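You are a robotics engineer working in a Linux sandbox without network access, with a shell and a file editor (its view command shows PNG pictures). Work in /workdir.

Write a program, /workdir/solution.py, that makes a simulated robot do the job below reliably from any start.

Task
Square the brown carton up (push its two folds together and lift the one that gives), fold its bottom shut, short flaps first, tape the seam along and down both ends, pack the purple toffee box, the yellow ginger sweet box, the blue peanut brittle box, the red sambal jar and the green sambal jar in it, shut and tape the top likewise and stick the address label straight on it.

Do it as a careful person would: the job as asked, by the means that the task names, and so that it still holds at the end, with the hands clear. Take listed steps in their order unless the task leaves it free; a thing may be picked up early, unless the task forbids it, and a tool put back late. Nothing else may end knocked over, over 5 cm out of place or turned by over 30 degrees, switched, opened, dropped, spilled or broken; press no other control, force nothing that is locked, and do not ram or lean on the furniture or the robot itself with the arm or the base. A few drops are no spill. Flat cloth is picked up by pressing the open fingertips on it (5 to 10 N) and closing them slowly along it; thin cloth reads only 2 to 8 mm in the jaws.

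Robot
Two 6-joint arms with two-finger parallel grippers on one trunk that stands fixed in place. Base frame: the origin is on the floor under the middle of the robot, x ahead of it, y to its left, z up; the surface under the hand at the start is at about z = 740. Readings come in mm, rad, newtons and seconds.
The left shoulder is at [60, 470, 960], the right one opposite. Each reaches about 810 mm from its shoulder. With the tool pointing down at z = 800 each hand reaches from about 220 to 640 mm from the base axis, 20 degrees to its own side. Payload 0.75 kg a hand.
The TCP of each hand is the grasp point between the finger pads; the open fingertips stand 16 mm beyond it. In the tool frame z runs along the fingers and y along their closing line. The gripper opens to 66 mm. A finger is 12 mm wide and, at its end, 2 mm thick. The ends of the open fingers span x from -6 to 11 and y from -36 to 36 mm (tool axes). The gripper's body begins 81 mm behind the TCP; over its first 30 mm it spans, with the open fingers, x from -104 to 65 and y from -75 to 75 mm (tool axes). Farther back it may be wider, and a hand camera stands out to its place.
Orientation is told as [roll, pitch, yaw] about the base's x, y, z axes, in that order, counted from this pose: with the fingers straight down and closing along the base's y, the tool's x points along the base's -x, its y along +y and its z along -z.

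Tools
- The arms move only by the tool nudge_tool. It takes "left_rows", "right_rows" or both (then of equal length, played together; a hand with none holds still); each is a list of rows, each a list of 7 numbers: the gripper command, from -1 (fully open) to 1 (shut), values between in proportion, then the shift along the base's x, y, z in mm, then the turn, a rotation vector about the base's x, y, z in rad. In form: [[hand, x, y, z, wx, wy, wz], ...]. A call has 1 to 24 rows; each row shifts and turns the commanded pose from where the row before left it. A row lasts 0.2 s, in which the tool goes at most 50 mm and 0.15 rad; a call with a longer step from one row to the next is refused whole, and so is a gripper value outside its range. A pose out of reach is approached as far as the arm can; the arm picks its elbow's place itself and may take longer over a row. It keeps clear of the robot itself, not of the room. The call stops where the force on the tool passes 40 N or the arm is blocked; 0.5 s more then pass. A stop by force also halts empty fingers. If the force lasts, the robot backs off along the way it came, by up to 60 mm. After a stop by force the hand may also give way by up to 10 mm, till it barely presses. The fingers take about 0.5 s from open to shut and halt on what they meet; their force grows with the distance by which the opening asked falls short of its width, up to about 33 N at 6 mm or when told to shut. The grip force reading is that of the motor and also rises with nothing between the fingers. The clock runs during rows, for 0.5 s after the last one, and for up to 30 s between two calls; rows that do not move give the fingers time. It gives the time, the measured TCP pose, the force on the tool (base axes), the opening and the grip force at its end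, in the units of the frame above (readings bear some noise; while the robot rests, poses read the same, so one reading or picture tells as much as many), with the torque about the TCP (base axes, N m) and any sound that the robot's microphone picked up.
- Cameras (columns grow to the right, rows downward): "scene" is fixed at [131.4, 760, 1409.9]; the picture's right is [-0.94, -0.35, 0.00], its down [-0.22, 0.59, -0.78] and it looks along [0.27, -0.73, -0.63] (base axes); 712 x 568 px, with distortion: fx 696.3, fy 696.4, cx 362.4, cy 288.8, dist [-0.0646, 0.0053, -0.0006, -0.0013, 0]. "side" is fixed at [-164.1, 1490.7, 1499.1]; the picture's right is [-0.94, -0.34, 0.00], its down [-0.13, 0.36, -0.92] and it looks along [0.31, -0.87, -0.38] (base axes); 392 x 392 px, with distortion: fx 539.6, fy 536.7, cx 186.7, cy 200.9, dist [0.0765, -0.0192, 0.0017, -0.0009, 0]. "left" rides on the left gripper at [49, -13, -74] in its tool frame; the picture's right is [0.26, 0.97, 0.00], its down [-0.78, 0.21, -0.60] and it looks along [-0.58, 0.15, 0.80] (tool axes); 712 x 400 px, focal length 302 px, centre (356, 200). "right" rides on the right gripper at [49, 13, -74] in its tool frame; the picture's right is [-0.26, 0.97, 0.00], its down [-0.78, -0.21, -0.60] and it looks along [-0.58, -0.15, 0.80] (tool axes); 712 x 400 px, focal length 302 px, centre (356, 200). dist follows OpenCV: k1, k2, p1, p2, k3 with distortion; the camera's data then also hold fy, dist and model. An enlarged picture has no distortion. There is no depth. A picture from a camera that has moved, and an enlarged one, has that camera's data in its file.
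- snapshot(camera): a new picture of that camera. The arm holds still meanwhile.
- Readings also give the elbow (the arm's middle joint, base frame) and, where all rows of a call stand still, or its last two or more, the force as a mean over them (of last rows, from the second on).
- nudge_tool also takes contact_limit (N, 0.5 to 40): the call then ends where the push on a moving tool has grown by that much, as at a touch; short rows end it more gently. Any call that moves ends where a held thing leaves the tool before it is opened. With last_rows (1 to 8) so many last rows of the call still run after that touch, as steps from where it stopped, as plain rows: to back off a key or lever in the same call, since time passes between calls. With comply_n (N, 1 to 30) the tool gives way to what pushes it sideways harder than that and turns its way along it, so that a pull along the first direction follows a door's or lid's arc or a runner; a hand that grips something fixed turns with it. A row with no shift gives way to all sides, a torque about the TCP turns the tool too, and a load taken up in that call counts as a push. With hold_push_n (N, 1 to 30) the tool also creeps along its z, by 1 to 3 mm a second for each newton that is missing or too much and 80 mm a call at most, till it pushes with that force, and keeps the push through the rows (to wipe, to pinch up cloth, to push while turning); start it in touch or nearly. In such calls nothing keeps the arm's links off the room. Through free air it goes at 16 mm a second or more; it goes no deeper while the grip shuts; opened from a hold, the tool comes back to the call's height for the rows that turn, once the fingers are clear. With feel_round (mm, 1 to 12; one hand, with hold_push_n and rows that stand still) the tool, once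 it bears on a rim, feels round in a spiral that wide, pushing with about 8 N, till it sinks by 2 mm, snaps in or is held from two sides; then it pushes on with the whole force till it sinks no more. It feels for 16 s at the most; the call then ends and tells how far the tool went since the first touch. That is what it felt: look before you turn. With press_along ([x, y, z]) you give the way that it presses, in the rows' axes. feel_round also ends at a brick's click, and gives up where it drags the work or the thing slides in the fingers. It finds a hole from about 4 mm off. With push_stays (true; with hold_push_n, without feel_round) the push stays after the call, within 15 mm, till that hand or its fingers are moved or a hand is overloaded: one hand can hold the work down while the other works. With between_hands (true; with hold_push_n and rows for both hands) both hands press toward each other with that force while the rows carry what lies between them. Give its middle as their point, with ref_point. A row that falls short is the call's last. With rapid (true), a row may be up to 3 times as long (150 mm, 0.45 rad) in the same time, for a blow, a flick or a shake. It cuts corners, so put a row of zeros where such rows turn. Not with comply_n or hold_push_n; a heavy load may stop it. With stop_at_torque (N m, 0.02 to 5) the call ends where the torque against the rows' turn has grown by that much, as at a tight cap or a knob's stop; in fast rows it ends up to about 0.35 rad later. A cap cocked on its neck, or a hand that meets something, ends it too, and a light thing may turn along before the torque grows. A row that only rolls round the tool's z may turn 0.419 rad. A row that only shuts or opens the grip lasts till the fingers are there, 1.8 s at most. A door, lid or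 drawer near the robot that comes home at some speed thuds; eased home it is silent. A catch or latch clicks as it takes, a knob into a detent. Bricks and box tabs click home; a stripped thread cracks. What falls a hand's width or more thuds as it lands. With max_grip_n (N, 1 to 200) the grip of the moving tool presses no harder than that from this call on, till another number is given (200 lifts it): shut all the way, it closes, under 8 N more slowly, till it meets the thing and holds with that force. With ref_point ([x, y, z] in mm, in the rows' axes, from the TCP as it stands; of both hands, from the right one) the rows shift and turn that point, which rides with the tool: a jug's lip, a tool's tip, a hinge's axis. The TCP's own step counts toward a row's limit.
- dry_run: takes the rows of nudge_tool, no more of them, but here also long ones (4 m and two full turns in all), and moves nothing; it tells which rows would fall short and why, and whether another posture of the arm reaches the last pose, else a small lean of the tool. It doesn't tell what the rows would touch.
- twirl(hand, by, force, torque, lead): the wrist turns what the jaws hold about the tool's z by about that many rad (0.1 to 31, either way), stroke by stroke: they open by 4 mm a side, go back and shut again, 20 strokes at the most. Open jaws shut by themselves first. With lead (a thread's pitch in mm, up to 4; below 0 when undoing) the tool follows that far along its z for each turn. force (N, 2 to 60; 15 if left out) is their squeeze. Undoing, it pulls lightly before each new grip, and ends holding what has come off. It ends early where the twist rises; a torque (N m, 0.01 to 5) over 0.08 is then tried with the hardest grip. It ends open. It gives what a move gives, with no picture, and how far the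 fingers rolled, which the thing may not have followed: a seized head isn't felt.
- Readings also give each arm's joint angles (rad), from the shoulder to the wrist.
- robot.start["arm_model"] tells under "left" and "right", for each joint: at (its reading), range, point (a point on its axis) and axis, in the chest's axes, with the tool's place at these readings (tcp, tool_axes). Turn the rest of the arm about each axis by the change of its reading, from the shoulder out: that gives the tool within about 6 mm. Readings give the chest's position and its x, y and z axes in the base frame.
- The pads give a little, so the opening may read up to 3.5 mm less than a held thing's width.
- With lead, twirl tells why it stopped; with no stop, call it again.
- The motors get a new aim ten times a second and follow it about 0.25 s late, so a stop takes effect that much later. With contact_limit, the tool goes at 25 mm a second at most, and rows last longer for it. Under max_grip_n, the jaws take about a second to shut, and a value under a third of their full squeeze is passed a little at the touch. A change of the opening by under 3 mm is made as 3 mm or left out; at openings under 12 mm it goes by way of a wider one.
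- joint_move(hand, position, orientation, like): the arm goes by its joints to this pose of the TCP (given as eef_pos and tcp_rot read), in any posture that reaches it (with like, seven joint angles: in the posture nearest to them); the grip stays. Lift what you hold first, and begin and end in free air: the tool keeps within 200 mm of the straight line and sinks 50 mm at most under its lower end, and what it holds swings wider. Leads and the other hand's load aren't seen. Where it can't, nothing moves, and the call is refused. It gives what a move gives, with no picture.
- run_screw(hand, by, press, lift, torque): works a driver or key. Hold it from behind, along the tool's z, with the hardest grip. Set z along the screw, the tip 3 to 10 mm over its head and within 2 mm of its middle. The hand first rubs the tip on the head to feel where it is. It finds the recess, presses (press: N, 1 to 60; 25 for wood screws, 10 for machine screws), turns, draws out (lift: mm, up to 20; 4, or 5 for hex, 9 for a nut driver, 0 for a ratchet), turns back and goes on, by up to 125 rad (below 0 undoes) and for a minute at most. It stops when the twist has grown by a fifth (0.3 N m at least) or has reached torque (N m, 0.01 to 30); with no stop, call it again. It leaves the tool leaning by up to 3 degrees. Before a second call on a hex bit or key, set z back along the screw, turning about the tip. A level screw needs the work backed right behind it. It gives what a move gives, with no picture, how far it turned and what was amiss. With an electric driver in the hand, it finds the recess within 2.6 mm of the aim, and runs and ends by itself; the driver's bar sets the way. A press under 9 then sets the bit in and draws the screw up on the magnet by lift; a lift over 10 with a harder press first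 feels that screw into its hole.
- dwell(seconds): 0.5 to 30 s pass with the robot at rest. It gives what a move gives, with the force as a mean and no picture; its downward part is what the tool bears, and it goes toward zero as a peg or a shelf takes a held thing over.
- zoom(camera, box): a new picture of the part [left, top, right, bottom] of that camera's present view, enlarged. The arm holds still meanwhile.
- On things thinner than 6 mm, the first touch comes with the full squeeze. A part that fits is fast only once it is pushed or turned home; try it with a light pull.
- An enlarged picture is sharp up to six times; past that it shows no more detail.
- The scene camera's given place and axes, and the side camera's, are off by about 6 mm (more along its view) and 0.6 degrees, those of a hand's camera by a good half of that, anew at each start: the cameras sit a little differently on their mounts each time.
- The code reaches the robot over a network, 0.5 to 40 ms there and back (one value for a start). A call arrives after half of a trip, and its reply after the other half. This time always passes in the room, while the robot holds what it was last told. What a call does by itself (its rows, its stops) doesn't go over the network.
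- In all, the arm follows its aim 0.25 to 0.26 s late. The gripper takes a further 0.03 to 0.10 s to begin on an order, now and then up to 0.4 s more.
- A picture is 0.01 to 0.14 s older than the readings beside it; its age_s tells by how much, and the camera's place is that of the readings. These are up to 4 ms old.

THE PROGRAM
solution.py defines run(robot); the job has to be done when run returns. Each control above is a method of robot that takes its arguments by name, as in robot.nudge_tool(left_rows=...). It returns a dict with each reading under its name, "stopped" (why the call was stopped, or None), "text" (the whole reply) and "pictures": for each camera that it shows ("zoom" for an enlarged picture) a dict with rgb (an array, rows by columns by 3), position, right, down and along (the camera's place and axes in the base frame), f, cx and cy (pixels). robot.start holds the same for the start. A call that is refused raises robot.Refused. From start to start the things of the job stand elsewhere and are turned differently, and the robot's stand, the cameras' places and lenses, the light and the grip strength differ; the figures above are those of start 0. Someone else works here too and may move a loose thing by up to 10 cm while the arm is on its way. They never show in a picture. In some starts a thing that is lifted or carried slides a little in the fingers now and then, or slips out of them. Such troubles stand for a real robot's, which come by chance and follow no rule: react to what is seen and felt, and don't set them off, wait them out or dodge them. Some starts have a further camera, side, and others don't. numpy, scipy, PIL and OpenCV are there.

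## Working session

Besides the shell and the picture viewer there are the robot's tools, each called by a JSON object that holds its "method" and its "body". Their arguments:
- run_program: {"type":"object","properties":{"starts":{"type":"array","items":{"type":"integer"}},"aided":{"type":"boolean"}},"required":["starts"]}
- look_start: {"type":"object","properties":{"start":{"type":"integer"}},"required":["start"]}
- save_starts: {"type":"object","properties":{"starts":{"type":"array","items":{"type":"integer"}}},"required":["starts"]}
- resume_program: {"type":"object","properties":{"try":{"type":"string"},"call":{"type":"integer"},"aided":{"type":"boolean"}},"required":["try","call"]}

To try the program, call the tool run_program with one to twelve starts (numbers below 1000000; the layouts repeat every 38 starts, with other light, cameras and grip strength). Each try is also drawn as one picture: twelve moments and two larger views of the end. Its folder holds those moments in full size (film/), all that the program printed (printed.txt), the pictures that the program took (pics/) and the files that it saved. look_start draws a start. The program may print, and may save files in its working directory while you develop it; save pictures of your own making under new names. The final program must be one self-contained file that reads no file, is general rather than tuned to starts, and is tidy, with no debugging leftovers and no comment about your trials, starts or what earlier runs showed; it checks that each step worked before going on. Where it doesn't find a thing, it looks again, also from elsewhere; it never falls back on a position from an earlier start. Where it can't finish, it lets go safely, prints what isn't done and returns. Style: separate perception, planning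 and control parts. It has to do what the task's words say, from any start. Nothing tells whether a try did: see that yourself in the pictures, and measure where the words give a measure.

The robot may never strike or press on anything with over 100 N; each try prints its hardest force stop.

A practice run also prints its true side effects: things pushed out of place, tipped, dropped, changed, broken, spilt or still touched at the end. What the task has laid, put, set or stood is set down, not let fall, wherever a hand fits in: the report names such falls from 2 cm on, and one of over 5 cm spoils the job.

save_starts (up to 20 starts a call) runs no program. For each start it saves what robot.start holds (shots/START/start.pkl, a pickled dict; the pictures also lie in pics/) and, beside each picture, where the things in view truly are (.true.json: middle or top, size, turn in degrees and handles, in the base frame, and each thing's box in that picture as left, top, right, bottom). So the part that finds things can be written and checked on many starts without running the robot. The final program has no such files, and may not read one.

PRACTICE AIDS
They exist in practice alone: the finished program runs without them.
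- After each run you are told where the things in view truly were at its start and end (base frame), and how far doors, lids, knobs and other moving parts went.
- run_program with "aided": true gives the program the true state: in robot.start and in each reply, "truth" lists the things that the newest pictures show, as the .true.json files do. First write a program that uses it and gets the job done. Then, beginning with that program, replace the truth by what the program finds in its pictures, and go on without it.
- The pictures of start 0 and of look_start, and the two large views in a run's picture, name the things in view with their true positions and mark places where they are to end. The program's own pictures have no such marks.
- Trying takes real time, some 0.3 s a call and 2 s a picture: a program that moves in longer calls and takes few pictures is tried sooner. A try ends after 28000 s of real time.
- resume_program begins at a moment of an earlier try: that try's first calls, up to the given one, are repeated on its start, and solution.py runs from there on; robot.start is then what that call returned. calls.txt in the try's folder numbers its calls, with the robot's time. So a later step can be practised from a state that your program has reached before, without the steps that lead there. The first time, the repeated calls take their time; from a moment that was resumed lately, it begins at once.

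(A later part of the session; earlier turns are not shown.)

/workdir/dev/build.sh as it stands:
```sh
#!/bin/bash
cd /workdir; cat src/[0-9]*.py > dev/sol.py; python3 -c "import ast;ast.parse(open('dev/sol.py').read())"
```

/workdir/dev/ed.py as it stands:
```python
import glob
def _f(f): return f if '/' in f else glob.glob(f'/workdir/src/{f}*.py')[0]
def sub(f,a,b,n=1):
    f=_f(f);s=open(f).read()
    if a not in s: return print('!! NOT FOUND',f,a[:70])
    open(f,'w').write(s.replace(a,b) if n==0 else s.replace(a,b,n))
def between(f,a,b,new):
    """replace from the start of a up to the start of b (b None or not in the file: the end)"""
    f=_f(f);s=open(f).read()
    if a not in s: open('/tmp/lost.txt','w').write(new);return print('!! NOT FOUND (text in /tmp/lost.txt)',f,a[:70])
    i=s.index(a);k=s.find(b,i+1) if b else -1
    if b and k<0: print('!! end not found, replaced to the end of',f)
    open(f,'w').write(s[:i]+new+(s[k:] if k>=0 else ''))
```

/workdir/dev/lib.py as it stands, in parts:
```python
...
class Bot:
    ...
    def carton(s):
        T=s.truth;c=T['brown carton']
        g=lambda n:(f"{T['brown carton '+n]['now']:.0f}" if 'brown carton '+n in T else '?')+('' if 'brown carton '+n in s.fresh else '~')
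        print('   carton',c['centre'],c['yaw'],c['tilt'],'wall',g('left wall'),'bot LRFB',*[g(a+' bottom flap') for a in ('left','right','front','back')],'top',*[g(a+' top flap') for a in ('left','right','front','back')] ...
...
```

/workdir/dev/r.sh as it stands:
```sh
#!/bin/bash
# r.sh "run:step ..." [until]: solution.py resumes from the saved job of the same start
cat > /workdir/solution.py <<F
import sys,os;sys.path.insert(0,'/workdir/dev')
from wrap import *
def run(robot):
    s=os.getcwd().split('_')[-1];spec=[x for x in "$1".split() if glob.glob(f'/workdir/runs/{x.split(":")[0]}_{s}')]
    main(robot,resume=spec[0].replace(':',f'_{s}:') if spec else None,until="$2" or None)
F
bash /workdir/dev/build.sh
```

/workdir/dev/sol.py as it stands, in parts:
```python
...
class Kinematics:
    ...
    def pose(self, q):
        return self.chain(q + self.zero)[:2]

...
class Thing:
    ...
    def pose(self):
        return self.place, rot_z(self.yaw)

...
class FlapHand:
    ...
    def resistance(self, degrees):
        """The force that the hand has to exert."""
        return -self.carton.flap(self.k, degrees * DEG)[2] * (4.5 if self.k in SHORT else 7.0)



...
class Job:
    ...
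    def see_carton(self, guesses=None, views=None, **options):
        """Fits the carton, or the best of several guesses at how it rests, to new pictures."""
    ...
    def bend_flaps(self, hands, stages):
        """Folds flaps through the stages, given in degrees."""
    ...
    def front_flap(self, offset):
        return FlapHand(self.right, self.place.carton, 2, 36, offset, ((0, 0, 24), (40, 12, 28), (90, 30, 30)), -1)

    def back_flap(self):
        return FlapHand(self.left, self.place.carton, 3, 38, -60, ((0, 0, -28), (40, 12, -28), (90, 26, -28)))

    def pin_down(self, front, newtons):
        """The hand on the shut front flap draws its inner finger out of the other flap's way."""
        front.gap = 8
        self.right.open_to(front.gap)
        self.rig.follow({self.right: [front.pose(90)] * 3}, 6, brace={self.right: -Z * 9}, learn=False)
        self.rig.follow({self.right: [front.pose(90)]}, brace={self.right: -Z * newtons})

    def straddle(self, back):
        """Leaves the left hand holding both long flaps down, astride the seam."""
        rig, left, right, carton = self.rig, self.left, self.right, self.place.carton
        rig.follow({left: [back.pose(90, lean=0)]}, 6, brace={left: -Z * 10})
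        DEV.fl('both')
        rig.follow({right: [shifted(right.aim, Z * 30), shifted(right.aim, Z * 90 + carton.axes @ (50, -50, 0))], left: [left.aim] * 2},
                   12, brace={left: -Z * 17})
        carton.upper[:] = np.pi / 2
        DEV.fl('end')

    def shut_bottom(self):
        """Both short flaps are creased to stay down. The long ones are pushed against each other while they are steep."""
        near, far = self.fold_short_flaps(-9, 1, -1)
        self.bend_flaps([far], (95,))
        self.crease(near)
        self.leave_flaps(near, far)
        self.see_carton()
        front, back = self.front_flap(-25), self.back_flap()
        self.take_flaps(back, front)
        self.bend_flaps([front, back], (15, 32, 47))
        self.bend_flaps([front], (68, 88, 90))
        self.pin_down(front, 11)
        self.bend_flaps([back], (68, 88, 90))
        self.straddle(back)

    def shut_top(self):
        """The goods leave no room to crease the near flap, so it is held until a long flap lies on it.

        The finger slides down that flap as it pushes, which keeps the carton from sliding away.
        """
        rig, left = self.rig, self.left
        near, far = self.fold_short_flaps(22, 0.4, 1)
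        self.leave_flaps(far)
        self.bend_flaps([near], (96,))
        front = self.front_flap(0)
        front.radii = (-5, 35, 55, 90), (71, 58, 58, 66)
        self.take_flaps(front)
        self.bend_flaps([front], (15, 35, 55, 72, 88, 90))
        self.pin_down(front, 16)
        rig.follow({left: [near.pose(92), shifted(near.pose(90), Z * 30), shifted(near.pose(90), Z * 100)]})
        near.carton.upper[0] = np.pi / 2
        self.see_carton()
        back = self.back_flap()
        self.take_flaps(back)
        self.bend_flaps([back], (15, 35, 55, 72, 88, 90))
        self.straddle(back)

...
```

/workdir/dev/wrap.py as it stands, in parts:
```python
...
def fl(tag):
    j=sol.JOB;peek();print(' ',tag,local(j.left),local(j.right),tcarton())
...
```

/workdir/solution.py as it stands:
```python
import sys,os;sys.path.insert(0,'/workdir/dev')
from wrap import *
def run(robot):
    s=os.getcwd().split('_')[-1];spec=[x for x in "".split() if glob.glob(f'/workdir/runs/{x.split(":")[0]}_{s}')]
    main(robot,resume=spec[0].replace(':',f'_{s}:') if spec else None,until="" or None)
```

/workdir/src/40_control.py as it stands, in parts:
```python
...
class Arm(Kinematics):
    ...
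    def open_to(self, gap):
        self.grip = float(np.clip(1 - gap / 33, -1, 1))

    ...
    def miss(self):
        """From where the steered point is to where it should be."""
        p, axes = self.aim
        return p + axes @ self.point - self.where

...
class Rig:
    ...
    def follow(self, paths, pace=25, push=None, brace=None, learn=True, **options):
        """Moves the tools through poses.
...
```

```bash
cd /workdir; cat src/52_square.py; cat src/50_job.py
```

```text
    def square_up(self):
        """Pushes the folds together, lifts the one that gives and bends the creases on until they rest square."""
        for bite in (4.0, 5.0, 3.2, 4.4, 5.6):
            self.place_blank()
            hands = FoldHands(self.left, self.right, self.place.blank, bite)
            try:
                opened = self.open_blank(hands)
                if opened:
                    self.bend_over(hands)
            except Touch:
                opened = False
                self.rig.line({arm: shifted(arm.now, Z * 70 + hands.u * 25 * arm.sign) for arm in self.rig.arms}, 15)
            self.left.point = self.right.point = TIP
            if opened:
                self.watch()
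                self.see_carton(corner=True, reach=20)
                return
        raise Trouble("the flat carton would not open")

    def open_blank(self, hands):
        """The left fingertips are a stop for one fold; the right outer fingertip bites into the other and lifts it."""
        rig, left, right, u = self.rig, self.left, self.right, hands.u
        left.open_to(0)
        right.open_to(hands.GAP)
        a, b = self.place.blank.place - u * 216, self.place.blank.place + u * 218 + Z * 3.5
        for arm, pose in ((left, hands.stop(a + Z * 45)), (right, hands.lifter(b + Z * 45))):
            rig.go(arm, best_way(arm, [(0, [pose], None)])[2], self.place.obstacles(), 12)
        rig.line({left: hands.stop(a + Z * 14), right: hands.lifter(b + Z * 14)})
        rig.settle(left, right, within=2.5, tries=2)
        rig.follow({left: [hands.stop(a)], right: [hands.lifter(b)]})
        rig.press({left: (-Z, 4.5), right: (-Z, 4.5)})
        a = left.where
        b = at_height(a + u * 412, right.where[2])
        rig.ease(left, right)
        span = 0.0
        for lift, newtons in ((0, 6), (0, 12), (0, 19), (10, 20), (22, 19), (40, 15), (60, 12), (78, 9)):
            rig.follow({left: [hands.stop(a)], right: [hands.lifter(b + Z * lift, hands.steep - lift / 8)]}, 6,
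                       {left: (-Z, 6), right: (-u, newtons)}, {left: u * (newtons - 3), right: -Z * 5 * (lift == 0)})
            DEV.sq('l', lift, right.miss)
            span = span if lift else norm(right.where - left.where)
            if span < 394:
                break
        else:
            if norm(right.where - left.where) < span - 4.5:
                return True
            rig.follow({right: [hands.lifter(b + u * 4 + Z * 6)]}, 10)
        rig.line({arm: shifted(arm.now, Z * 70 + u * 15 * arm.sign) for arm in rig.arms})
        return False

    def bend_over(self, hands):
        """Raises the short walls and leans them well past upright, so that they spring back square."""
        rig, left, right, u = self.rig, self.left, self.right, hands.u
        a = left.where
        hinge = a + u * 2 * HALF_LENGTH + Z * BOARD
        done = np.arctan2(right.where[2] - hinge[2], (right.where - hinge) @ u) / DEG
        rig.ease(left, right)
        for degrees in (43, 56, 68, 80, 90):
            arc = np.linspace(done, degrees, 3)[1:]
            shifts = [u * np.interp(t, (38, 86), (0, 115)) for t in arc]
            radial = mix(u, Z, degrees * DEG)
            rig.follow({right: [hands.on_arc(hinge + s, t) for t, s in zip(arc, shifts)],
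                        left: [hands.stop(a + s + Z * np.interp(t, (30, 43), (2, 7)), np.interp(t, (40, 80), (52, 43)))
                               for t, s in zip(arc, shifts)]},
                       10, {right: (-radial, 8)}, {left: u * 8, right: cross(radial, hands.v) * degrees / 22})
            DEV.sq('a', degrees, right.miss)
            done = degrees
        hinge = at_height(left.where + u * 2 * HALF_LENGTH, hinge[2])
        for degrees in (96, 112):
            radial = mix(u, Z, degrees * DEG)
            rig.follow({right: [hands.on_arc(hinge, degrees)]}, 10, {right: (-radial, 15)}, {right: cross(radial, hands.v) * 5})
            if degrees < 100:
                rig.follow({left: [shifted(left.aim, Z * 15 - u * 50), shifted(left.aim, Z * 110 - u * 160)]}, 35)
            DEV.sq('a', degrees, right.miss)
        for degrees in (124, 134, 134):
            rig.follow({right: [hands.on_arc(hinge, degrees)]}, 10, brace={right: -Z * 13})
            hinge = hinge - flat(right.miss)
            DEV.sq('a', degrees, right.miss)
        rig.wait(4)
        rig.follow({right: [hands.on_arc(hinge, t, more) for t, more in ((125, 2), (112, 6), (100, 12), (90, 25), (90, 90))]}, 12)
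        self.place.carton = Carton(at_height(hinge - u * HALF_LENGTH, TABLE + BOARD + HALF_WIDTH),
                                   np.column_stack([u, Z, -hands.v]), np.pi / 2)

    def see_carton(self, guesses=None, views=None, **options):
        """Fits the carton, or the best of several guesses at how it rests, to new pictures."""
        views = views or self.eyes.look_all()
        for more in ({}, {"reach": 45}):
            best = max((guess.fitted(views, **{**options, **more}) for guess in guesses or [self.place.carton]), key=lambda c: c.score)
            if best.score > 0:
                self.place.carton = best
                DEV.seen()
                return best
        raise Trouble("the carton was not seen where it should be")
# ======================================================================================================
# The job
# ======================================================================================================

SURVEY = {
    "left": [(0.43, 0.65, 1.09, 0.42, 1.88, -0.8), (0.24, 0.58, 1.38, 0.85, 1.26, -1.88),
             (0.37, -0.12, 2.52, 1.39, 0.67, -2.5), (0.28, 0.44, 1.28, -0.42, 1.88, -1.8),
             (-0.39, 0.96, 0.56, 0.21, 1.84, -1.31), (-0.2, 0.06, 1.66, -0.09, 1.92, -0.56),
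             (0.52, 0.78, 0.75, 0.38, 1.66, 1.66), (0.43, 0.77, 0.84, 0.93, 1.58, 1.64),
             (0.0, -0.9, 2.45, 0.07, 0.91, 2.57), (-0.07, -0.55, 2.46, 0.75, 0.51, 2.19),
             (0.39, -0.23, 2.13, 0.57, 0.56, 2.75), (0.06, 0.39, 1.3, 0.02, 1.09, 2.82)],
    "right": [(0.2, 0.13, 1.73, 0.06, 1.49, 0.39), (0.12, -0.08, 1.97, 0.56, 1.02, 0.96),
              (0.03, -0.85, 2.76, 0.71, 0.55, 2.04), (0.48, 0.68, 1.35, 1.06, 1.67, 1.21),
              (-0.44, 0.03, 1.95, 0.97, 1.19, 0.71), (-1.15, -0.11, 2.55, 0.98, 1.14, 1.01),
              (0.3, 0.31, 1.86, 0.87, 1.42, -0.21), (0.38, 0.65, 0.92, 0.62, 1.62, -0.51),
              (0.37, 0.7, 0.9, 0.41, 1.63, -0.8), (0.27, 0.93, 0.77, 0.59, 1.83, -2.13),
              (0.32, 0.39, 1.35, -0.65, 1.81, -1.86), (-0.46, 0.28, 2.0, 1.13, 0.97, -1.9)]}
UNSEEN = [Block((760, 55, 800), (300, 480, 200)), Block((800, 55, 900), (260, 480, 240)),
          Block((500, 0, 770), (700, 1500, 100))]
WATCH = {"left": (0.05, -0.05, 1.61, 0.36, 1.64, -1.68), "right": (0.0, -0.21, 1.78, 0.27, 1.62, -1.53)}
BLANK_PLACE, BLANK_YAW = vec(395, 15, TABLE), -np.pi / 2
WORK_ZONES = [Block((390, 0, TABLE), (400, 560, 400)), Block((395, 280, TABLE), (150, 130, 400))]
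PACK_PLACE, PACK_YAW = vec(370, 70, TABLE), 0.0
GOODS_GRIP, CARRYING_PACE = 14, 25
CREASE_ANGLE = 148


class Job:
    def __init__(self, robot):
        self.rig = Rig(robot)
        self.eyes = Eyes(self.rig)
        self.left, self.right = self.rig.arms
        self.place = Workplace()
        self.work = self.gun_hand = self.label_hand = None
        self.gun_shift = np.zeros(3)

    def watch(self, *arms):
        """Takes the arms aside, with their cameras on the work."""
        for arm in arms or self.rig.arms:
            if joint_distance(arm.q, vec(*WATCH[arm.side])) > 0.1:
                arm.open_to(66)
                self.rig.go(arm, WATCH[arm.side], self.place.obstacles())

    def sweep(self, order):
        """Pictures from the postures of the survey."""
        views = []
        for k in order:
            self.rig.swing({arm: [vec(*SURVEY[arm.side][k])] for arm in self.rig.arms})
            self.rig.wait(0.5)
            views += [self.eyes.look(side) for side in SIDES + ("scene",) * (k % 4 == 2)]
        return views

    def survey(self):
        """Looks over the table, calibrates the arms and finds everything."""
        place, order = self.place, range(len(SURVEY["left"]))
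        for arm in self.rig.arms:
            arm.open_to(66)
            self.rig.go(arm, SURVEY[arm.side][0], [TABLE_BLOCK] + STAND + UNSEEN)
        views = self.sweep(order)
        points = self.eyes.calibrate(views)
        place.low, place.high = find_table(views)
        missing = place.find(views, place.things)
        if missing:
            missing = place.find(self.sweep(reversed(order)), missing)
        if missing:
            raise Trouble("not found: " + ", ".join(thing.name for thing in missing))
        place.note_clutter(points, views)
        self.see_label()
        self.work = choose_work_place(place)
        DEV.say('work', self.work, place.low, place.high)

    def look_down(self, arm, point):
        """Pictures of a point from the arm's camera close above it, and from the fixed one."""
        arm.open_to(66)
        obstacles = self.place.obstacles()
        self.rig.go(arm, best_way(arm, viewing_ways(arm, point), obstacles, wanted=30)[2], obstacles)
        self.rig.wait(0.5)
        return [self.eyes.look(arm.side), self.eyes.look("scene")]

    def see_label(self):
        label = self.place.label
        for _ in range(3):
            before = label.place
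            if not label.locate(self.look_down(self.right, label.place + Z * label.size[2])):
                self.find_again(label, self.right)
            DEV.say('label', label.place, label.yaw / DEG, label.found)
            if norm(label.place - before) < 25:
                return

    def find_again(self, thing, arm):
        """Looks for a thing that is not where it was, from higher up and then all over the table."""
        self.watch(arm)
        views = self.eyes.look_all()
        if thing.locate(views):
            return
        for q in SURVEY[arm.side]:
            if arm_clearance(arm, vec(*q), self.place.obstacles()) > 30:
                self.rig.go(arm, q, self.place.obstacles())
                views.append(self.eyes.look(arm.side))
        thing.level = TABLE
        if self.place.find(views, [thing]):
            raise Trouble("the " + thing.name + " was lost")

    def inspect(self, thing):
        """Looks closely, with the nearer hand, at how a piece of goods has come to rest."""
        arm = min(self.rig.arms, key=lambda arm: norm(thing.place - arm.shoulder) + 40 * arm.sign)
        carton = self.place.carton
        self.watch(self.rig.other(arm))
        for _ in range(3):
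            before, thing.level = thing.place, self.place.level_at(thing.place)
            if thing.level != FLOOR and thing.examine(self.look_down(arm, thing.place + Z * 30)):
                if norm(flat(thing.place - before)) < 20:
                    break
            elif carton and carton.holds(thing, self.look_down(arm, carton.centre + Z * 60)[0]):
                thing.place = at_height(carton.centre, FLOOR)
                break
            else:
                thing.level = TABLE
                thing.tumble()
                self.find_again(thing, arm)
        DEV.pk('seen', thing)

    def after_slip(self, thing, arm):
        """Takes the empty hand up and finds what has slipped out of it."""
        thing.place, thing.level = at_height(arm.where, TABLE), TABLE
        thing.tumble()
        arm.open_to(66)
        self.rig.line({arm: shifted(arm.now, Z * 60)})
        self.rig.wait(3)
        DEV.pk('slip', thing)
        self.inspect(thing)

    def pick(self, thing, arm, ways):
        """Lifts a piece of goods by one of `ways(thing)`; returns its pose in the tool's frame, or None if it wasn't there."""
        rig = self.rig
        arm.open_to(66)
        (_, at), _, q = best_way(arm, ways(thing), self.place.around(thing))
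        rig.go(arm, q, self.place.obstacles(), 20)
        rig.settle(arm, within=4, tries=1)
        before, yaw = thing.place, thing.yaw
        if not thing.locate([self.eyes.look(arm.side)]):
            self.find_again(thing, arm)
            return self.inspect(thing)
        if norm(thing.place - before) > 15 or abs(thing.yaw - yaw) > 12 * DEG:
            return None
        at = min((poses[1] for _, poses, _ in ways(thing)), key=lambda pose: norm(pose[1] - at[1]))
        rig.line({arm: shifted(at, Z * 45)})
        rig.settle(arm, within=2.5, tries=2)
        rig.line({arm: at}, 15)
        if arm.miss[2] > -9:
            rig.settle(arm, within=3, tries=1)
            rig.set_fingers({arm: 0}, GOODS_GRIP)
        if not thing.fits(arm.width):
            rig.set_fingers({arm: 66})
            rig.line({arm: shifted(at, Z * 84)})
            return self.inspect(thing)
        p, axes = arm.now
        yaw = thing.yaw + wrap(np.arctan2(-axes[0, 1], axes[1, 1]) - thing.yaw, np.pi)
        origin, own = axes.T @ (thing.place - p) * (1, 0, 1), axes.T @ rot_z(yaw)
        spread = np.linspace(-1, 1, 3)[:, None] * (thing.size[0] - thing.size[1]) / 2 * own[:, 0]
        arm.hold(np.c_[origin + own[:, 2] * thing.size[2] / 2 + spread, [thing.size[1] * 0.6] * 3])
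        rig.line({arm: shifted(at, Z * 84)}, 20)
        return origin, own

    def set_down(self, thing, arm, held, places, level=TABLE):
        """Carries what the hand holds to the first of the places (cost, point, yaw) that suits."""
        rig, (origin, axes) = self.rig, held
        turns = np.arange(8) * np.pi / 4 if thing.round else (0,) if thing.lies else (0, np.pi)
        ways = [(cost, [shifted(pose, Z * 84), pose], (point, yaw)) for cost, point, yaw in places[:25] for turn in turns
                for pose in [placed(at_height(point, level), rot_z(yaw + turn) @ axes.T, origin)]]
        (_, at), (point, yaw), q = best_way(arm, ways, self.place.around(thing), tolerance=0.02)
        rig.go(arm, q, self.place.obstacles(thing), 8, CARRYING_PACE)
        rig.line({arm: shifted(at, Z * 20)})
        rig.line({arm: at}, 10)
        rig.settle(arm, within=3, tries=1)
        arm.unload()
        rig.set_fingers({arm: 66})
        thing.place, thing.yaw, thing.level = at_height(point, level), yaw, level
        rig.line({arm: shifted(at, Z * 84)}, 35)

    def draw_nearer(self, thing):
        """Draws a thing that no hand can get round over the table, with the fingertips on its top."""
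        rig = self.rig
        arm = min(rig.arms, key=lambda arm: norm(thing.place - arm.shoulder) + 25 * arm.sign)
        self.inspect(thing)
        self.watch(rig.other(arm))
        (_, on, nearer), _, q = best_way(arm, drawing_ways(arm, thing), self.place.around(thing), 0)
        arm.open_to(0)
        rig.go(arm, q, self.place.obstacles(), 15)
        rig.line({arm: shifted(on, Z * 10)})
        rig.settle(arm, within=3, tries=2)
        rig.follow({arm: [on]}, 10, learn=False)
        rig.press({arm: (-Z, 5)}, 2)
        for share in (0.3, 0.65, 1.0):
            rig.follow({arm: [blend(on, nearer, share)]}, 6, {arm: (-Z, 5)})
        rig.line({arm: shifted(nearer, Z * 70)}, 15)
        thing.place = thing.place + nearer[0] - on[0]
        self.inspect(thing)

    def set_aside(self, thing):
        """Does the next move toward parking a piece of goods upright within the left hand's reach.

        What only the right hand reaches, it first lays on the flat carton.
        """
        place, left = self.place, self.left
        choices = [(left, raising_ways)] * thing.lies + [(left, grasp_ways)] + [(self.right, grasp_ways)] * (place.carton is None)
        for arm, ways in choices:
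            if can_reach(arm, ways(thing), place.around(thing)):
                break
        else:
            return self.draw_nearer(thing)
        self.watch(self.rig.other(arm))
        try:
            held = self.pick(thing, arm, ways)
            if held and ways is raising_ways:
                held = chained(held, (vec(-30, 0, 25.5), rot_y(np.pi / 2)))
                thing.stand()
            if held and arm is left:
                self.set_down(thing, arm, held, parking_places(thing, place, arm.shoulder, WORK_ZONES))
            elif held:
                places = [(0, vec(place.blank.place[0], 10, TABLE), yaw * DEG) for yaw in (135, -45)]
                self.set_down(thing, arm, held, places, TABLE + 13)
        except Slip:
            self.after_slip(thing, arm)

    def clear_room(self):
        """Sets aside what lies where the carton is worked on."""
        goods = self.place.goods
        for _ in range(24):
            todo = [thing for thing in goods if in_the_way(thing, WORK_ZONES) < -2 or thing.level > TABLE or thing.lies]
            if not todo:
                return self.clear_gun()
            self.set_aside(max(todo, key=lambda t: (t.level, min(in_the_way(t, [o.block()]) for o in goods if o is not t) > 25, t.place[1])))
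        raise Trouble("the goods could not be set aside")

    def clear_gun(self):
        """Shifts the tape gun if it lies where the flat carton or the hand at its right fold will be."""
        for _ in range(4):
            shift = way_out_for_gun(self.place)
            if norm(shift) < 15:
                return
            self.shift_gun(shift)
        raise Trouble("the tape gun could not be moved out of the way")

    def place_blank(self):
        """Brings the flat carton to where it can be squared up."""
        blank = self.place.blank
        for _ in range(5):
            self.watch()
            if not blank.locate(self.eyes.look_all()):
                self.find_again(blank, self.right)
            yaw = BLANK_YAW + wrap(blank.yaw - BLANK_YAW, np.pi)
            if norm(blank.place - BLANK_PLACE) < 20 and abs(yaw - BLANK_YAW) < 5 * DEG:
                return
            with contextlib.suppress(Touch):
                self.drag_blank([(blank.place + (BLANK_PLACE - blank.place) * t, yaw + (BLANK_YAW - yaw) * t ** 2)
                                 for t in np.linspace(0, 1, 7)])
            self.rig.line({arm: shifted(arm.aim, Z * 80) for arm in self.rig.arms})
        raise Trouble("the flat carton could not be put in place")

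    def drag_blank(self, track):
        """Drags the flat carton along a track with the fingertips of both hands."""
        rig, paths = self.rig, {}
        for arm in rig.arms:
            (_, *paths[arm]), _, q = best_way(arm, dragging_ways(arm, track), STAND, 0, 20, bend=0.5)
            arm.open_to(0)
            rig.go(arm, q, self.place.obstacles(), 20)
        rig.line({arm: shifted(paths[arm][0], Z * 8) for arm in rig.arms})
        push = {arm: (-Z, 10) for arm in rig.arms}
        rig.follow({arm: paths[arm][:1] for arm in rig.arms})
        rig.press(push)
        for part in (slice(1, 3), slice(3, 5), slice(5, 7), slice(6, 7)):
            rig.follow({arm: paths[arm][part] for arm in rig.arms}, 15, push)
        self.place.blank.place, self.place.blank.yaw = track[-1]
```

```bash
cd /workdir/dev; cat > /tmp/e.py <<'E'
from ed import *
between('54','''    def pin_down(self''','''    def straddle(self''','''    def pin_down(self, front, newtons):
        """The hand on the shut front flap draws its inner finger out of the other flap's way, by steps that its joints can give."""
        for front.gap in (29, 22, 15, 8):
            self.right.open_to(front.gap)
            self.rig.follow({self.right: [front.pose(90)]}, 6, brace={self.right: -Z * 9}, learn=False)
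        self.rig.follow({self.right: [front.pose(90)]}, brace={self.right: -Z * newtons})

    def shut_beside(self, back, front):
        """Brings the back flap down beside the finger on the front one, which makes room if the flap's edge meets it."""
        rig, left, right = self.rig, self.left, self.right
        for radius in (50, 40):
            rig.follow({left: [back.pose(t) for t in np.linspace(back.degrees, 88, 4)[1:]]}, 12, brace={left: back.resistance(88)}, learn=False)
            back.degrees = 88
            DEV.fl('beside')
            if left.miss[2] > -8:
                break
            rig.follow({right: [front.pose(90, radius)]}, 6, brace={right: -Z * 10}, learn=False)
            front.carton.upper[back.k] = 85 * DEG
            back.carton = front.carton = self.see_carton()
        self.bend_flaps([back], (89, 90))

''')
sub('54','''        front, back = self.front_flap(-25), self.back_flap()
''','''        front, back = self.front_flap(-25), self.back_flap()
        front.radii = (0, 32), (66, 59)
''')
sub('54','''        self.bend_flaps([back], (68, 88, 90))
        self.straddle(back)
''','''        self.bend_flaps([back], (68,))
        self.shut_beside(back, front)
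        self.straddle(back)
''')
sub('54','''        self.bend_flaps([back], (15, 35, 55, 72, 88, 90))
''','''        self.bend_flaps([back], (15, 35, 55, 72))
        self.shut_beside(back, front)
''')
E
PYTHONPATH=.:$PYTHONPATH python3 /tmp/e.py; cd /workdir; bash dev/r.sh "117:stand_up" shut_bottom; grep -h -A12 "== bring_back" runs/117_start{39,42,55}/log.txt | head -0; for s in 39 55 63; do awk '/== bring_back/{f=1} f{print} /== shut_top|== fail/{if(f)exit}' runs/117_start$s/log.txt | tail -8 | cut -c1-120; done
```

```text
  35 L[-61  32 108]m[ 0 -1  1]F[-2  5  4] R[  3 -14  56]m[-2 -1  0]F[ 1  2 10] T[346, -166, 792] 142/90 w88,88~ B 90 90~
  55 L[-62  17  93]m[ 0 -2  3]F[-1  3  6] R[  3 -14  56]m[-2 -1  0]F[1 4 9] T[346, -166, 792] 142/90 w88,88 B 90 90~ 90~
  72 L[-63   8  77]m[ 0 -3  3]F[-2  3  6] R[  4 -14  55]m[-3 -1  0]F[-1  4 10] T[346, -166, 792] 142/90 w88,88 B 90 90~ 
  88 L[-62   6  63]m[-1 -4  0]F[-1  0  5] R[  4 -14  55]m[-3 -1  0]F[0 5 8] T[346, -166, 792] 142/90 w88,88 B 90 90~ 90~
  90 L[-62   5  62]m[-2 -3 -1]F[0 0 6] R[  3 -14  56]m[-2 -1  0]F[0 3 9] T[346, -166, 792] 142/90 w88,88 B 90 90~ 90~ 90
  both L[-58   2  55]m[-2 -2 -1]F[-2  4  8] R[  3 -14  56]m[-2 -1  0]F[ 1  3 10] T[346, -166, 792] 142/90 w88,88 B 90 90
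  end L[-58   2  55]m[-2 -2 -1]F[ 0  3 16] R[ 49 -63 149]m[ 2 -2 -4]F[1 2 0] T[346, -166, 792] 142/90 w88~,88 B 90 90~ 9
== shut_top call 596 sim 789 real 1515 T[346, -166, 792] 142/90 w88~,88 B 90 90~ 90~ 90 T 90 90 90 90
  35 L[-61  32 108]m[0 0 2]F[-1  5  4] R[  3 -16  53]m[-2  1  2]F[-1  1  8] T[349, -155, 792] 144/90 w88,88~ B 90 90~ 90
  55 L[-62  15  94]m[0 0 2]F[-2  4  5] R[  3 -16  53]m[-2  1  2]F[0 2 7] T[349, -155, 792] 144/90 w88,88 B 90~ 90~ 90 90
  72 L[-63   6  79]m[0 0 1]F[-2  2  6] R[  3 -16  53]m[-2  1  2]F[1 1 8] T[349, -155, 792] 144/90 w88,88 B 90~ 90~ 90 90
  88 L[-64   3  61]m[ 0 -1  2]F[-2 -1  6] R[  3 -16  54]m[-2  1  2]F[1 3 8] T[349, -155, 792] 144/90 w88,88 B 90~ 90~ 90
  90 L[-64   3  59]m[ 0 -1  2]F[-2 -1  5] R[  3 -16  54]m[-2  1  2]F[0 3 7] T[349, -155, 792] 144/90 w88,88 B 90~ 90~ 90
  both L[-61   2  52]m[ 1 -1  2]F[-4  2  5] R[  3 -16  54]m[-2  1  2]F[1 2 8] T[349, -155, 792] 144/90 w88,88 B 90~ 90~ 
  end L[-60   2  52]m[ 0 -2  2]F[-2  0 11] R[ 49 -62 155]m[ 2 -3 -9]F[2 2 0] T[349, -155, 792] 144/90 w88~,88 B 90~ 90~ 
== shut_top call 605 sim 804 real 1504 T[349, -155, 792] 144/90 w88~,88 B 90~ 90~ 90 90 T 90 90 90 90
  35 L[-63  32 107]m[2 0 2]F[-2  6  3] R[  0 -16  56]m[-3 -1 -1]F[ 1  2 11] T[300, -94, 792] 144/90 w88,88~ B 90~ 90~ 90
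  55 L[-64  15  92]m[2 0 4]F[-2  4  5] R[  0 -16  56]m[-3 -1 -1]F[ 0  4 10] T[300, -94, 792] 144/90 w88,88 B 90~ 90~ 90 
  72 L[-63   7  78]m[ 0 -2  2]F[-3  2  6] R[  0 -16  56]m[-3 -1 -1]F[ 0  4 10] T[300, -94, 792] 144/90 w88,88 B 90~ 90~ 
  88 L[-61   4  63]m[-2 -2  0]F[-1  1  5] R[  0 -16  56]m[-3 -1  0]F[ 1  4 10] T[300, -94, 792] 144/90 w88,88 B 90~ 90~ 
  90 L[-61   3  61]m[-2 -2  0]F[0 0 6] R[  0 -16  56]m[-3 -1  0]F[ 0  4 10] T[300, -94, 792] 144/90 w88,88 B 90~ 90~ 90 
  both L[-60   1  54]m[0 0 0]F[-2  2  6] R[  1 -16  56]m[-3 -1  0]F[ 1  4 10] T[300, -94, 792] 144/90 w88,88 B 90~ 90~ 9
  end L[-59   1  54]m[ 0 -1  0]F[-2  3 15] R[ 45 -66 150]m[ 2 -1 -4]F[1 2 0] T[300, -94, 792] 144/90 w88~,88 B 90~ 90~ 9
== shut_top call 578 sim 757 real 1441 T[300, -94, 792] 144/90 w88~,88 B 90~ 90~ 90 90 T 90 90 90 90
```

{"method": "resume_program", "body": {"try": "117_start44", "call": 184, "aided": true}}

```text
start 44: the program ran to its end; ended at 321 s after 70 calls; force stops 0; side effects: paket back bottom is still touched; paket front bottom is still touched; picture: runs/118_start44/film.png
truly, at the start (base frame, mm): brown carton middle [424.0, 54.0, 742.0], turned -89.0 degrees; purple toffee box middle [296.0, 373.0, 756.0], turned -163.0 degrees; brown carton inside top [379.0, 53.0, 828.0], turned -89.0 degrees; yellow ginger sweet box middle [328.0, 241.0, 755.0], turned -37.0 degrees; blue peanut brittle box middle [533.0, 297.0, 757.0], turned -169.0 degrees; red sambal jar middle [247.0, 484.0, 770.0], turned 144.0 degrees; green sambal jar middle [438.0, 317.0, 770.0], turned 94.0 degrees; address label middle [676.0, -249.0, 815.0], turned -113.0 degrees; brown carton front bottom flap middle [330.0, 52.0, 742.0], turned to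 0.0 degrees (shut 90.0, open 0.0); brown carton left bottom flap middle [333.0, 88.0, 749.0], turned to 0.0 degrees (shut 90.0, open 0.0); brown carton back bottom flap middle [333.0, -117.0, 752.0], turned to 0.0 degrees (shut 90.0, open 0.0); brown carton left wall middle [423.0, 89.0, 749.0], turned to 2.0 degrees (shut 90.0, open 0.0); brown carton back wall middle [427.0, -116.0, 752.0], turned to 178.0 degrees (shut 90.0, open 0.0); brown carton right bottom flap middle [338.0, -152.0, 745.0], turned to -0.0 degrees (shut 90.0, open 0.0); brown carton front top flap middle [518.0, 56.0, 742.0], turned to 0.0 degrees (shut 90.0, open 0.0); brown carton left top flap middle [513.0, 91.0, 749.0], turned to 0.0 degrees (shut 90.0, open 0.0)
truly, at the end (base frame, mm): brown carton middle [313.0, -150.0, 876.0], turned -34.0 degrees; purple toffee box middle [296.0, 373.0, 756.0], turned -163.0 degrees; brown carton inside top [362.0, -78.0, 921.0], turned -34.0 degrees; yellow ginger sweet box middle [438.0, 424.0, 755.0], turned 90.0 degrees; blue peanut brittle box middle [527.0, 527.0, 757.0], turned -90.0 degrees; red sambal jar middle [247.0, 484.0, 770.0], turned 144.0 degrees; green sambal jar middle [528.0, 408.0, 770.0], turned 71.0 degrees; address label middle [676.0, -249.0, 815.0], turned -113.0 degrees; brown carton left bottom flap middle [299.0, -37.0, 923.0], turned to 90.1 degrees (shut 90.0, open 0.0); brown carton back bottom flap middle [392.0, -46.0, 927.0], turned to 90.3 degrees (shut 90.0, open 0.0); brown carton front bottom flap middle [337.0, -114.0, 927.0], turned to 90.3 degrees (shut 90.0, open 0.0); brown carton left wall middle [264.0, -11.0, 876.0], turned to 87.7 degrees (shut 90.0, open 0.0); brown carton back wall middle [417.0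, -10.0, 876.0], turned to 92.3 degrees (shut 90.0, open 0.0); brown carton right bottom flap middle [431.0, -123.0, 923.0], turned to 90.3 degrees (shut 90.0, open 0.0); brown carton left top flap middle [264.0, -11.0, 786.0], turned to 0.0 degrees (shut 90.0, open 0.0); brown carton back top flap middle [418.0, -8.0, 783.0], turned to -3.7 degrees (shut 90.0, open 0.0)
truly, parts that move: brown carton front bottom flap turns from 90 (shut) to 0 (open) degrees: 0 at the start, 0 to 90.3 on the way, 90.3 at the end; brown carton left bottom flap turns from 90 (shut) to 0 (open) degrees: 0 at the start, 0 to 148.6 on the way, 90.1 at the end; brown carton back bottom flap turns from 90 (shut) to 0 (open) degrees: 0 at the start, -2.6 to 90.3 on the way, 90.3 at the end; brown carton left wall turns from 90 (shut) to 0 (open) degrees: 2 at the start, 2 to 135 on the way, 87.7 at the end; brown carton back wall turns from 90 (shut) to 0 (open) degrees: 178 at the start, 45 to 178 on the way, 92.3 at the end; brown carton right bottom flap turns from 90 (shut) to 0 (open) degrees: -0 at the start, -0 to 149.1 on the way, 90.3 at the end; brown carton front top flap turns from 90 (shut) to 0 (open) degrees: 0 at the start, 0 to 4.4 on the way, 4.4 at the end; brown carton left top flap turns from 90 (shut) to 0 (open) degrees: 0 at the start, 0 to 0 on the way, 0 at the end
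```

```bash
cd /workdir; tail -15 runs/118_start44/log.txt | cut -c1-170
```

```text
   M[366 -65 876] yaw-38 cor90 up[86 86  0  0] lo[0 0 0 0] sh1.00 | T[312, -139, 876] -38/90 w89,89 B 90 90 0 -0 T 0 0~ 0~ 0~
  take L[-62  84 118]m[ 2  0 -3]F[2 0 0] R[-23 -85 115]m[-2  1 -1]F[0 1 0] T[312, -139, 876] -38/90 w89,89 B 90 90 0 -0 T 0~ 0~ 1 0~
  15 L[-65  48 113]m[5 5 3]F[-5  8  0] R[-21 -56 112]m[-4  2  1]F[ 2 -8  1] T[314, -143, 876] -35/90 w88,88 B 90 90 19 16 T 0~ 0~ 1 0~
  32 L[-61  35 109]m[-1 -1  2]F[-1  4  6] R[-19 -38 104]m[-5 -1  1]F[ 3 -5  4] T[317, -145, 876] -34/90 w88,88 B 90 90 39 30 T 0~ 0~ 1 0~
  47 L[-60  23 101]m[-2 -3  0]F[-1  5  5] R[-22 -27  96]m[-1  0  1]F[ 3 -3  5] T[317, -145, 876] -34/90 w88,88 B 90 90 54 45 T 0~ 0~ 1 0~
  68 L[-60  23 101]m[-2 -2  1]F[0 5 4] R[-23 -16  81]m[1 2 0]F[ 3 -1  4] T[317, -145, 876] -34/90 w88,88 B 90 90 73 46 T 0~ 0~ 1 0~
  88 L[-60  22 101]m[-2 -2  1]F[0 4 5] R[-23 -11  65]m[ 2  1 -1]F[ 1 -3  6] T[317, -145, 876] -34/90 w88,88 B 90 90 90 46 T 0~ 0~ 1 0~
  90 L[-61  22 101]m[-1 -2  1]F[0 4 5] R[-23  -9  65]m[ 2 -1 -3]F[ 2 -2  9] T[317, -145, 876] -34/90 w88,88 B 90 90 90 46 T 0~ 0~ 1 0~
  68 L[-61   7  86]m[-2  0 -2]F[1 2 6] R[-25 -20  59]m[ 1 -2 -3]F[ 1  1 12] T[314, -149, 876] -34/90 w88,88 B 90 90 90 66 T 0~ 0~ 4 0~
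  beside L[-61   3  64]m[-2 -1 -1]F[-2  0 12] R[-25 -20  59]m[ 1 -2 -3]F[ 2  2 12] T[314, -149, 876] -34/90 w88,88 B 90 90 90 90 T 0 0~ 4~ 0~
  89 L[-61   3  65]m[-2 -2 -3]F[ 1  1 12] R[-25 -21  59]m[ 1 -2 -3]F[ 1  1 13] T[314, -149, 876] -34/90 w88,88 B 90 90 90 90 T 0 0~ 4~ 0~
  90 L[-62   3  64]m[-2 -2 -3]F[ 1 -1 11] R[-25 -21  60]m[ 1 -2 -4]F[ 1  2 12] T[314, -149, 876] -34/90 w88,88 B 90 90 90 90 T 0~ 0~ 4 0~
  both L[-58   1  57]m[-2 -1 -3]F[-3  2 13] R[-25 -21  60]m[ 1 -2 -4]F[ 1  1 11] T[314, -149, 876] -34/90 w88,88 B 90 90 90 90 T 0 0~ 4~ 0~
  end L[-58   0  57]m[-2  0 -3]F[ 2  0 23] R[ 23 -71 145]m[ 3 -2  1]F[0 2 1] T[313, -150, 876] -34/90 w88,88~ B 90 90 90 90 T 0 0~ 4~ -4
== shut_bottom call 254 sim 321 real 127 T[313, -150, 876] -34/90 w88,88~ B 90 90 90 90 T 0 0~ 4~ -4
```

```bash
cd /workdir; for s in 111 40 39; do echo "--- $s"; awk '/== tape call/{f=1} f{print} /== turn_over|== fail/{if(f)exit}' runs/117_start$s/log.txt | cut -c1-190 | head -42; done
```

```text
--- 111
== tape call 345 sim 443 real 886 T[307, -95, 876] -34/90 w88,88 B 91 90 90 90 T -0 0 2~ 1~
  err [4 2 2] rot [0 0 0] L [-13  87 -19] [-81  87 -18] R [-45 -94 -17] F [ 7  6 -1] [-6 -9  1]
  err [3 1 3] rot [-1  0  0] L [-14  88 -17] [-82  89 -17] R [-47 -93 -18] F [ 5  9 -2] [ -5 -12   0]
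  err [0 2 3] rot [-2  0  0] L [-11  91 -14] [-79  91 -15] R [-47 -91 -18] F [ 2 10 -2] [ -3 -12   0]
   M[367  70 876] yaw-2 cor90 up[90 90 90 90] lo[0 0 0 0] sh0.98 | T[370, -15, 876] 0/90 w88~,88 B 91 90 90 90 T -0~ 0~ 1~ 1
  err [ 3  4 14] rot [0 0 0] L [ 34  86 -15] [-34  86 -14] R [ -3 -92 -14] F [-1 11  1] [ -2 -11   2]
  err [ 0  3 14] rot [ 2 -1  0] L [ 36  86 -15] [-32  86 -14] R [ -3 -92 -14] F [ 3 13 -1] [ -2 -14  -2]
  err [-7  4  7] rot [2 0 0] L [ 35  87 -12] [-33  87 -11] R [ -3 -91  -4] F [ 1 15 -1] [ -2 -17  -1]
  err [-6  3 -5] rot [3 0 0] L [38 86 -8] [-30  86  -8] R [  6 -91   1] F [-1 15  2] [ -1 -16  -1]
  err [  6   2 -13] rot [ 3  0 -1] L [44 87 -9] [-24  87  -8] R [ 16 -90   0] F [ 0 13 -3] [ -3 -16   1]
  err [18  4 -9] rot [1 1 0] L [ 50  87 -12] [-18  87 -12] R [ 21 -91  -7] F [ 2 15 -2] [ -1 -17  -1]
   hangs -2.46 0.97 [7.  0.  7.4]
  err [-2  4 -8] rot [ 1 86  0] L [14 88 28] [  9  87 -40] R [  7 -91   1] F [ 2 15 -2] [ -1 -16   0]
  err [ 4  4 40] rot [  2 -88  -2] L [ 36  88 -37] [33 88 31] R [ 34 -91   0] F [-1 15  1] [  2 -14   5]
  err [ 4  5 63] rot [  2 -88  -2] L [ 59  88 -38] [57 87 30] R [ 58 -91  -1] F [-1 15  1] [ -1 -15   6]
   M[452  69 864] yaw-1 cor90 up[0 0 0 0] lo[90 90 90 90] sh0.97 | T[374, -13, 864] 90/92 w88~,88 B 90~ 90 90 90 T 1~ 0 1~ 1
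  err [-65   1  -2] rot [0 0 2] L [ 40  86 -65] [-28  88 -65] R [  1 -89 -65] F [0 9 2] [-1 -8 -1]
  err [-69  -1  -8] rot [ 1 -1  0] L [ 42  85 -65] [-26  85 -64] R [  2 -87 -64] F [ 2 13 -2] [  1 -13  -4]
  err [-73   1  21] rot [-2 -1  0] L [ 41  86 -66] [-27  86 -65] R [  4 -84 -74] F [ 0 12  0] [ 3 -8 -4]
  err [-61   0  50] rot [-2 -1 -1] L [ 38  85 -68] [-30  85 -67] R [  2 -83 -77] F [ 0 12  0] [  3 -10  -4]
  err [-38   3  70] rot [-3 -1 -1] L [ 39  85 -71] [-29  86 -70] R [  0 -83 -82] F [ 1 11 -1] [  2 -10  -3]
  err [-11   3  81] rot [-3 -1 -1] L [ 39  86 -72] [-29  87 -72] R [  1 -82 -87] F [-2 12  1] [ 2 -9 -2]
   hangs 0.73 0.95 [-10.7   0.   22.4]
  err [-10   4  81] rot [-3 -1 -1] L [ 40  86 -72] [-28  86 -71] R [  1 -83 -87] F [-1 11  0] [  2 -10  -2]
  [414] stopped in row 8 (left hand): the force on the tool passed its limit at 48 N (the readings are from after the stop); the commanded pose is now the measured one 
   M[363  76 794] yaw-4 cor90 up[0 0 0 0] lo[90 90 90 90] sh0.98 | T[364, -13, 876] -2/90 w88~,88 B 90 90 90 90 T 1~ 0~ 8~ 1
   twin [np.float32(0.2), np.float32(0.11), np.float32(0.09)]
  err [ 2  2 14] rot [0 0 0] L [ 33  86 -14] [-35  87 -14] R [ -4 -92 -14] F [-1  8  2] [-2 -9  2]
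  err [ 0  2 14] rot [2 0 0] L [ 34  85 -16] [-34  86 -16] R [ -4 -92 -13] F [ 3 13 -2] [ -1 -14  -3]
  err [-6  4  8] rot [2 0 0] L [ 34  87 -11] [-34  87 -10] R [ -3 -91  -4] F [ 1 14  0] [ -2 -16  -2]
  err [-6  3 -4] rot [4 1 0] L [38 86 -8] [-30  86  -8] R [  5 -91   2] F [ 0 15  1] [ -1 -16  -1]
  err [  5   2 -11] rot [ 3  0 -1] L [42 88 -8] [-26  87  -8] R [ 15 -90   1] F [ 0 14 -2] [ -2 -14   2]
  err [17  4 -8] rot [ 1  1 -1] L [ 48  88 -10] [-20  87 -11] R [ 21 -91  -7] F [ 2 15 -1] [ -2 -16   0]
   hangs -2.65 0.97 [6.2 0.  7.1]
  err [  7   4 -11] rot [ 1 48  0] L [37 87 19] [ -9  87 -31] R [ 14 -91   1] F [ 2 15 -1] [ -2 -16  -1]
  err [ 4  4 39] rot [  2 -87  -2] L [ 37  88 -38] [34 88 30] R [ 34 -91   1] F [-2 17  1] [  1 -16   6]
  err [ 3  5 62] rot [  2 -87  -2] L [ 60  87 -37] [57 87 31] R [ 58 -91   0] F [-1 14  1] [  0 -16   5]
   M[451  70 864] yaw-0 cor90 up[0 0 0 0] lo[90 90 90 90] sh0.97 | T[373, -13, 864] 90/92 w88~,88 B 90~ 90 90 90 T 1~ 0 8~ 1
  err [-65   0  -3] rot [0 0 2] L [ 41  87 -63] [-27  89 -63] R [  1 -86 -64] F [-2  8  2] [ 0 -8  0]
  err [-111   12  -70] rot [-46  -2   4] L [105  93 -29] [ 37  95 -24] R [  69    6 -106] F [ 2  1 -2] [ 1  0 -2]
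   M[333   2 864] yaw41 cor90 up[0 0 0 0] lo[90 90 90 90] sh0.97 | T[282, 3, 864] 43/92 w88~,88 B 90~ 90 90 90 T 1~ -1 6~ 2
FAIL Trouble('the carton could not be turned over') @ turn_over:2460
--- 40
== tape call 388 sim 506 real 974 T[344, -148, 876] -37/90 w88,88 B 90 90 90 90 T 0 0 8~ 0~
  err [-4  0  0] rot [ 0  0 -1] L [ -9  93 -18] [-77  92 -17] R [-40 -89 -16] F [5 9 0] [-6 -9  1]
  err [-4 -3  2] rot [ 0  0 -1] L [-12  93 -18] [-80  91 -18] R [-41 -90 -17] F [ 6  9 -2] [ -7 -13   0]
  err [ 1 -3  2] rot [-1  0 -1] L [-15  92 -15] [-83  92 -15] R [-40 -90 -15] F [2 8 0] [ -3 -12  -1]
   M[374  67 876] yaw-1 cor90 up[90 90 90 90] lo[0 0 0 0] sh0.98 | T[369, -20, 876] -1/90 w88~,88 B 90 90 90 90 T 0~ 0~ 1~ 0
  err [-4  0 14] rot [0 0 0] L [ 38  89 -15] [-30  89 -15] R [  4 -89 -15] F [-2 11  1] [ -2 -13   2]
  err [-6  0 12] rot [ 2 -1  0] L [ 38  88 -14] [-30  88 -14] R [  3 -89 -15] F [ 3 12 -2] [ -1 -14  -3]
  err [-15   1   6] rot [ 2 -1 -1] L [ 38  89 -15] [-30  88 -14] R [  6 -89 -12] F [ 0 15 -2] [ -1 -16   0]
  err [-16   1  -8] rot [2 0 0] L [ 39  88 -14] [-29  89 -13] R [  8 -90 -12] F [ 0 16 -2] [  0 -17   1]
  err [ -5   2 -17] rot [1 0 0] L [ 39  88 -15] [-29  88 -14] R [ 10 -90 -12] F [ 0 16 -4] [ -2 -16   2]
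  err [  9   3 -14] rot [-1 -1  1] L [ 40  89 -15] [-28  90 -15] R [ 12 -90 -15] F [ 3 14  0] [ -1 -17  -2]
   hangs -1.89 0.97 [5.5 0.  5.6]
  err [  2   3 -17] rot [-1 21  0] L [37 89 -6] [-27  89 -29] R [ 11 -90 -14] F [ 2 16 -2] [ -1 -16  -1]
  err [  9   1 -17] rot [-1  8  1] L [ 43  89 -12] [-24  91 -22] R [ 12 -90 -15] F [-2 16  2] [  2 -14  -1]
  err [ 9  1 -8] rot [0 2 1] L [42 89 -7] [-26  90  -9] R [ 12 -90  -9] F [ 0 18  2] [ -2 -18   3]
   M[377  70 794] yaw1 cor90 up[0 0 0 0] lo[90 90 90 90] sh0.98 | T[379, -16, 792] 179/90 w88,88~ B 90~ 90~ 90~ 90 T 0 0 1~ 0
   twin [np.float32(0.0), np.float32(0.0), np.float32(0.01)]
== turn_over call 437 sim 576 real 1092 T[379, -16, 792] 179/90 w88,88~ B 90~ 90~ 90~ 90 T 0 0 1~ 0
--- 39
== tape call 365 sim 458 real 946 T[337, -153, 876] -38/90 w88,88 B 90 90 90 90 T 0 0 8~ 2~
  err [-5 -2  0] rot [0 0 0] L [-11  97 -19] [-79  97 -18] R [-42 -86 -15] F [ 8  7 -1] [ -8 -10   2]
  err [-4 -4  2] rot [ 0  0 -1] L [-13  98 -20] [-81  97 -19] R [-42 -87 -17] F [ 6 10 -1] [ -7 -13   0]
  err [ 1 -4  3] rot [-1  0  0] L [-13  98 -17] [-81  98 -16] R [-41 -87 -16] F [ 2 11 -1] [ -3 -14   0]
   M[373  70 876] yaw-3 cor90 up[90 90 90 90] lo[0 0 0 0] sh0.97 | T[369, -20, 876] 0/90 w88~,88 B 90 90 90 90 T 0~ 0~ 0~ 1
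  err [-4 -3 14] rot [0 0 0] L [ 39  93 -15] [-29  93 -15] R [  4 -88 -16] F [-1 11  1] [ -2 -11   1]
  err [-6 -4 12] rot [3 0 0] L [ 39  93 -17] [-29  93 -16] R [  4 -88 -16] F [ 5 15 -1] [ -3 -16  -4]
  err [-18  -1   7] rot [2 0 0] L [ 41  93 -18] [-27  93 -18] R [  4 -87 -14] F [ 0 18  1] [ -2 -18  -1]
  err [-18  -3  -9] rot [3 0 0] L [ 41  93 -18] [-27  94 -17] R [  8 -87 -14] F [-1 17  1] [ -1 -18  -2]
  err [ -6  -4 -20] rot [ 3  0 -1] L [ 41  93 -18] [-27  93 -17] R [  9 -87 -14] F [ 0 16 -2] [ -4 -17   1]
  err [  9  -2 -18] rot [0 1 0] L [ 42  95 -18] [-26  95 -18] R [  9 -88 -17] F [ 2 16 -1] [ -2 -18  -1]
   hangs -0.56 0.97 [ 6.7  0.  -0.5]
  err [  9  -2 -19] rot [1 1 0] L [ 43  95 -18] [-25  95 -19] R [  9 -88 -17] F [ 3 18 -1] [ -2 -18   0]
  err [ 15  -3 -18] rot [2 3 1] L [ 52  95 -17] [-16  95 -21] R [ 10 -87 -17] F [-1 16  1] [  0 -16  -1]
  err [ 14  -3 -14] rot [0 1 1] L [ 51  94 -13] [-17  94 -13] R [  9 -88 -17] F [-2 18  1] [  0 -20   4]
   M[381  70 794] yaw1 cor90 up[0 0 0 0] lo[90 90 90 90] sh0.98 | T[383, -20, 792] 180/90 w88,88~ B 90~ 90~ 90~ 90 T 0 0 0 1
   twin [np.float32(0.01), np.float32(0.01), np.float32(-0.0)]
== turn_over call 413 sim 526 real 1064 T[383, -20, 792] 180/90 w88,88~ B 90~ 90~ 90~ 90 T 0 0 0 1
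```

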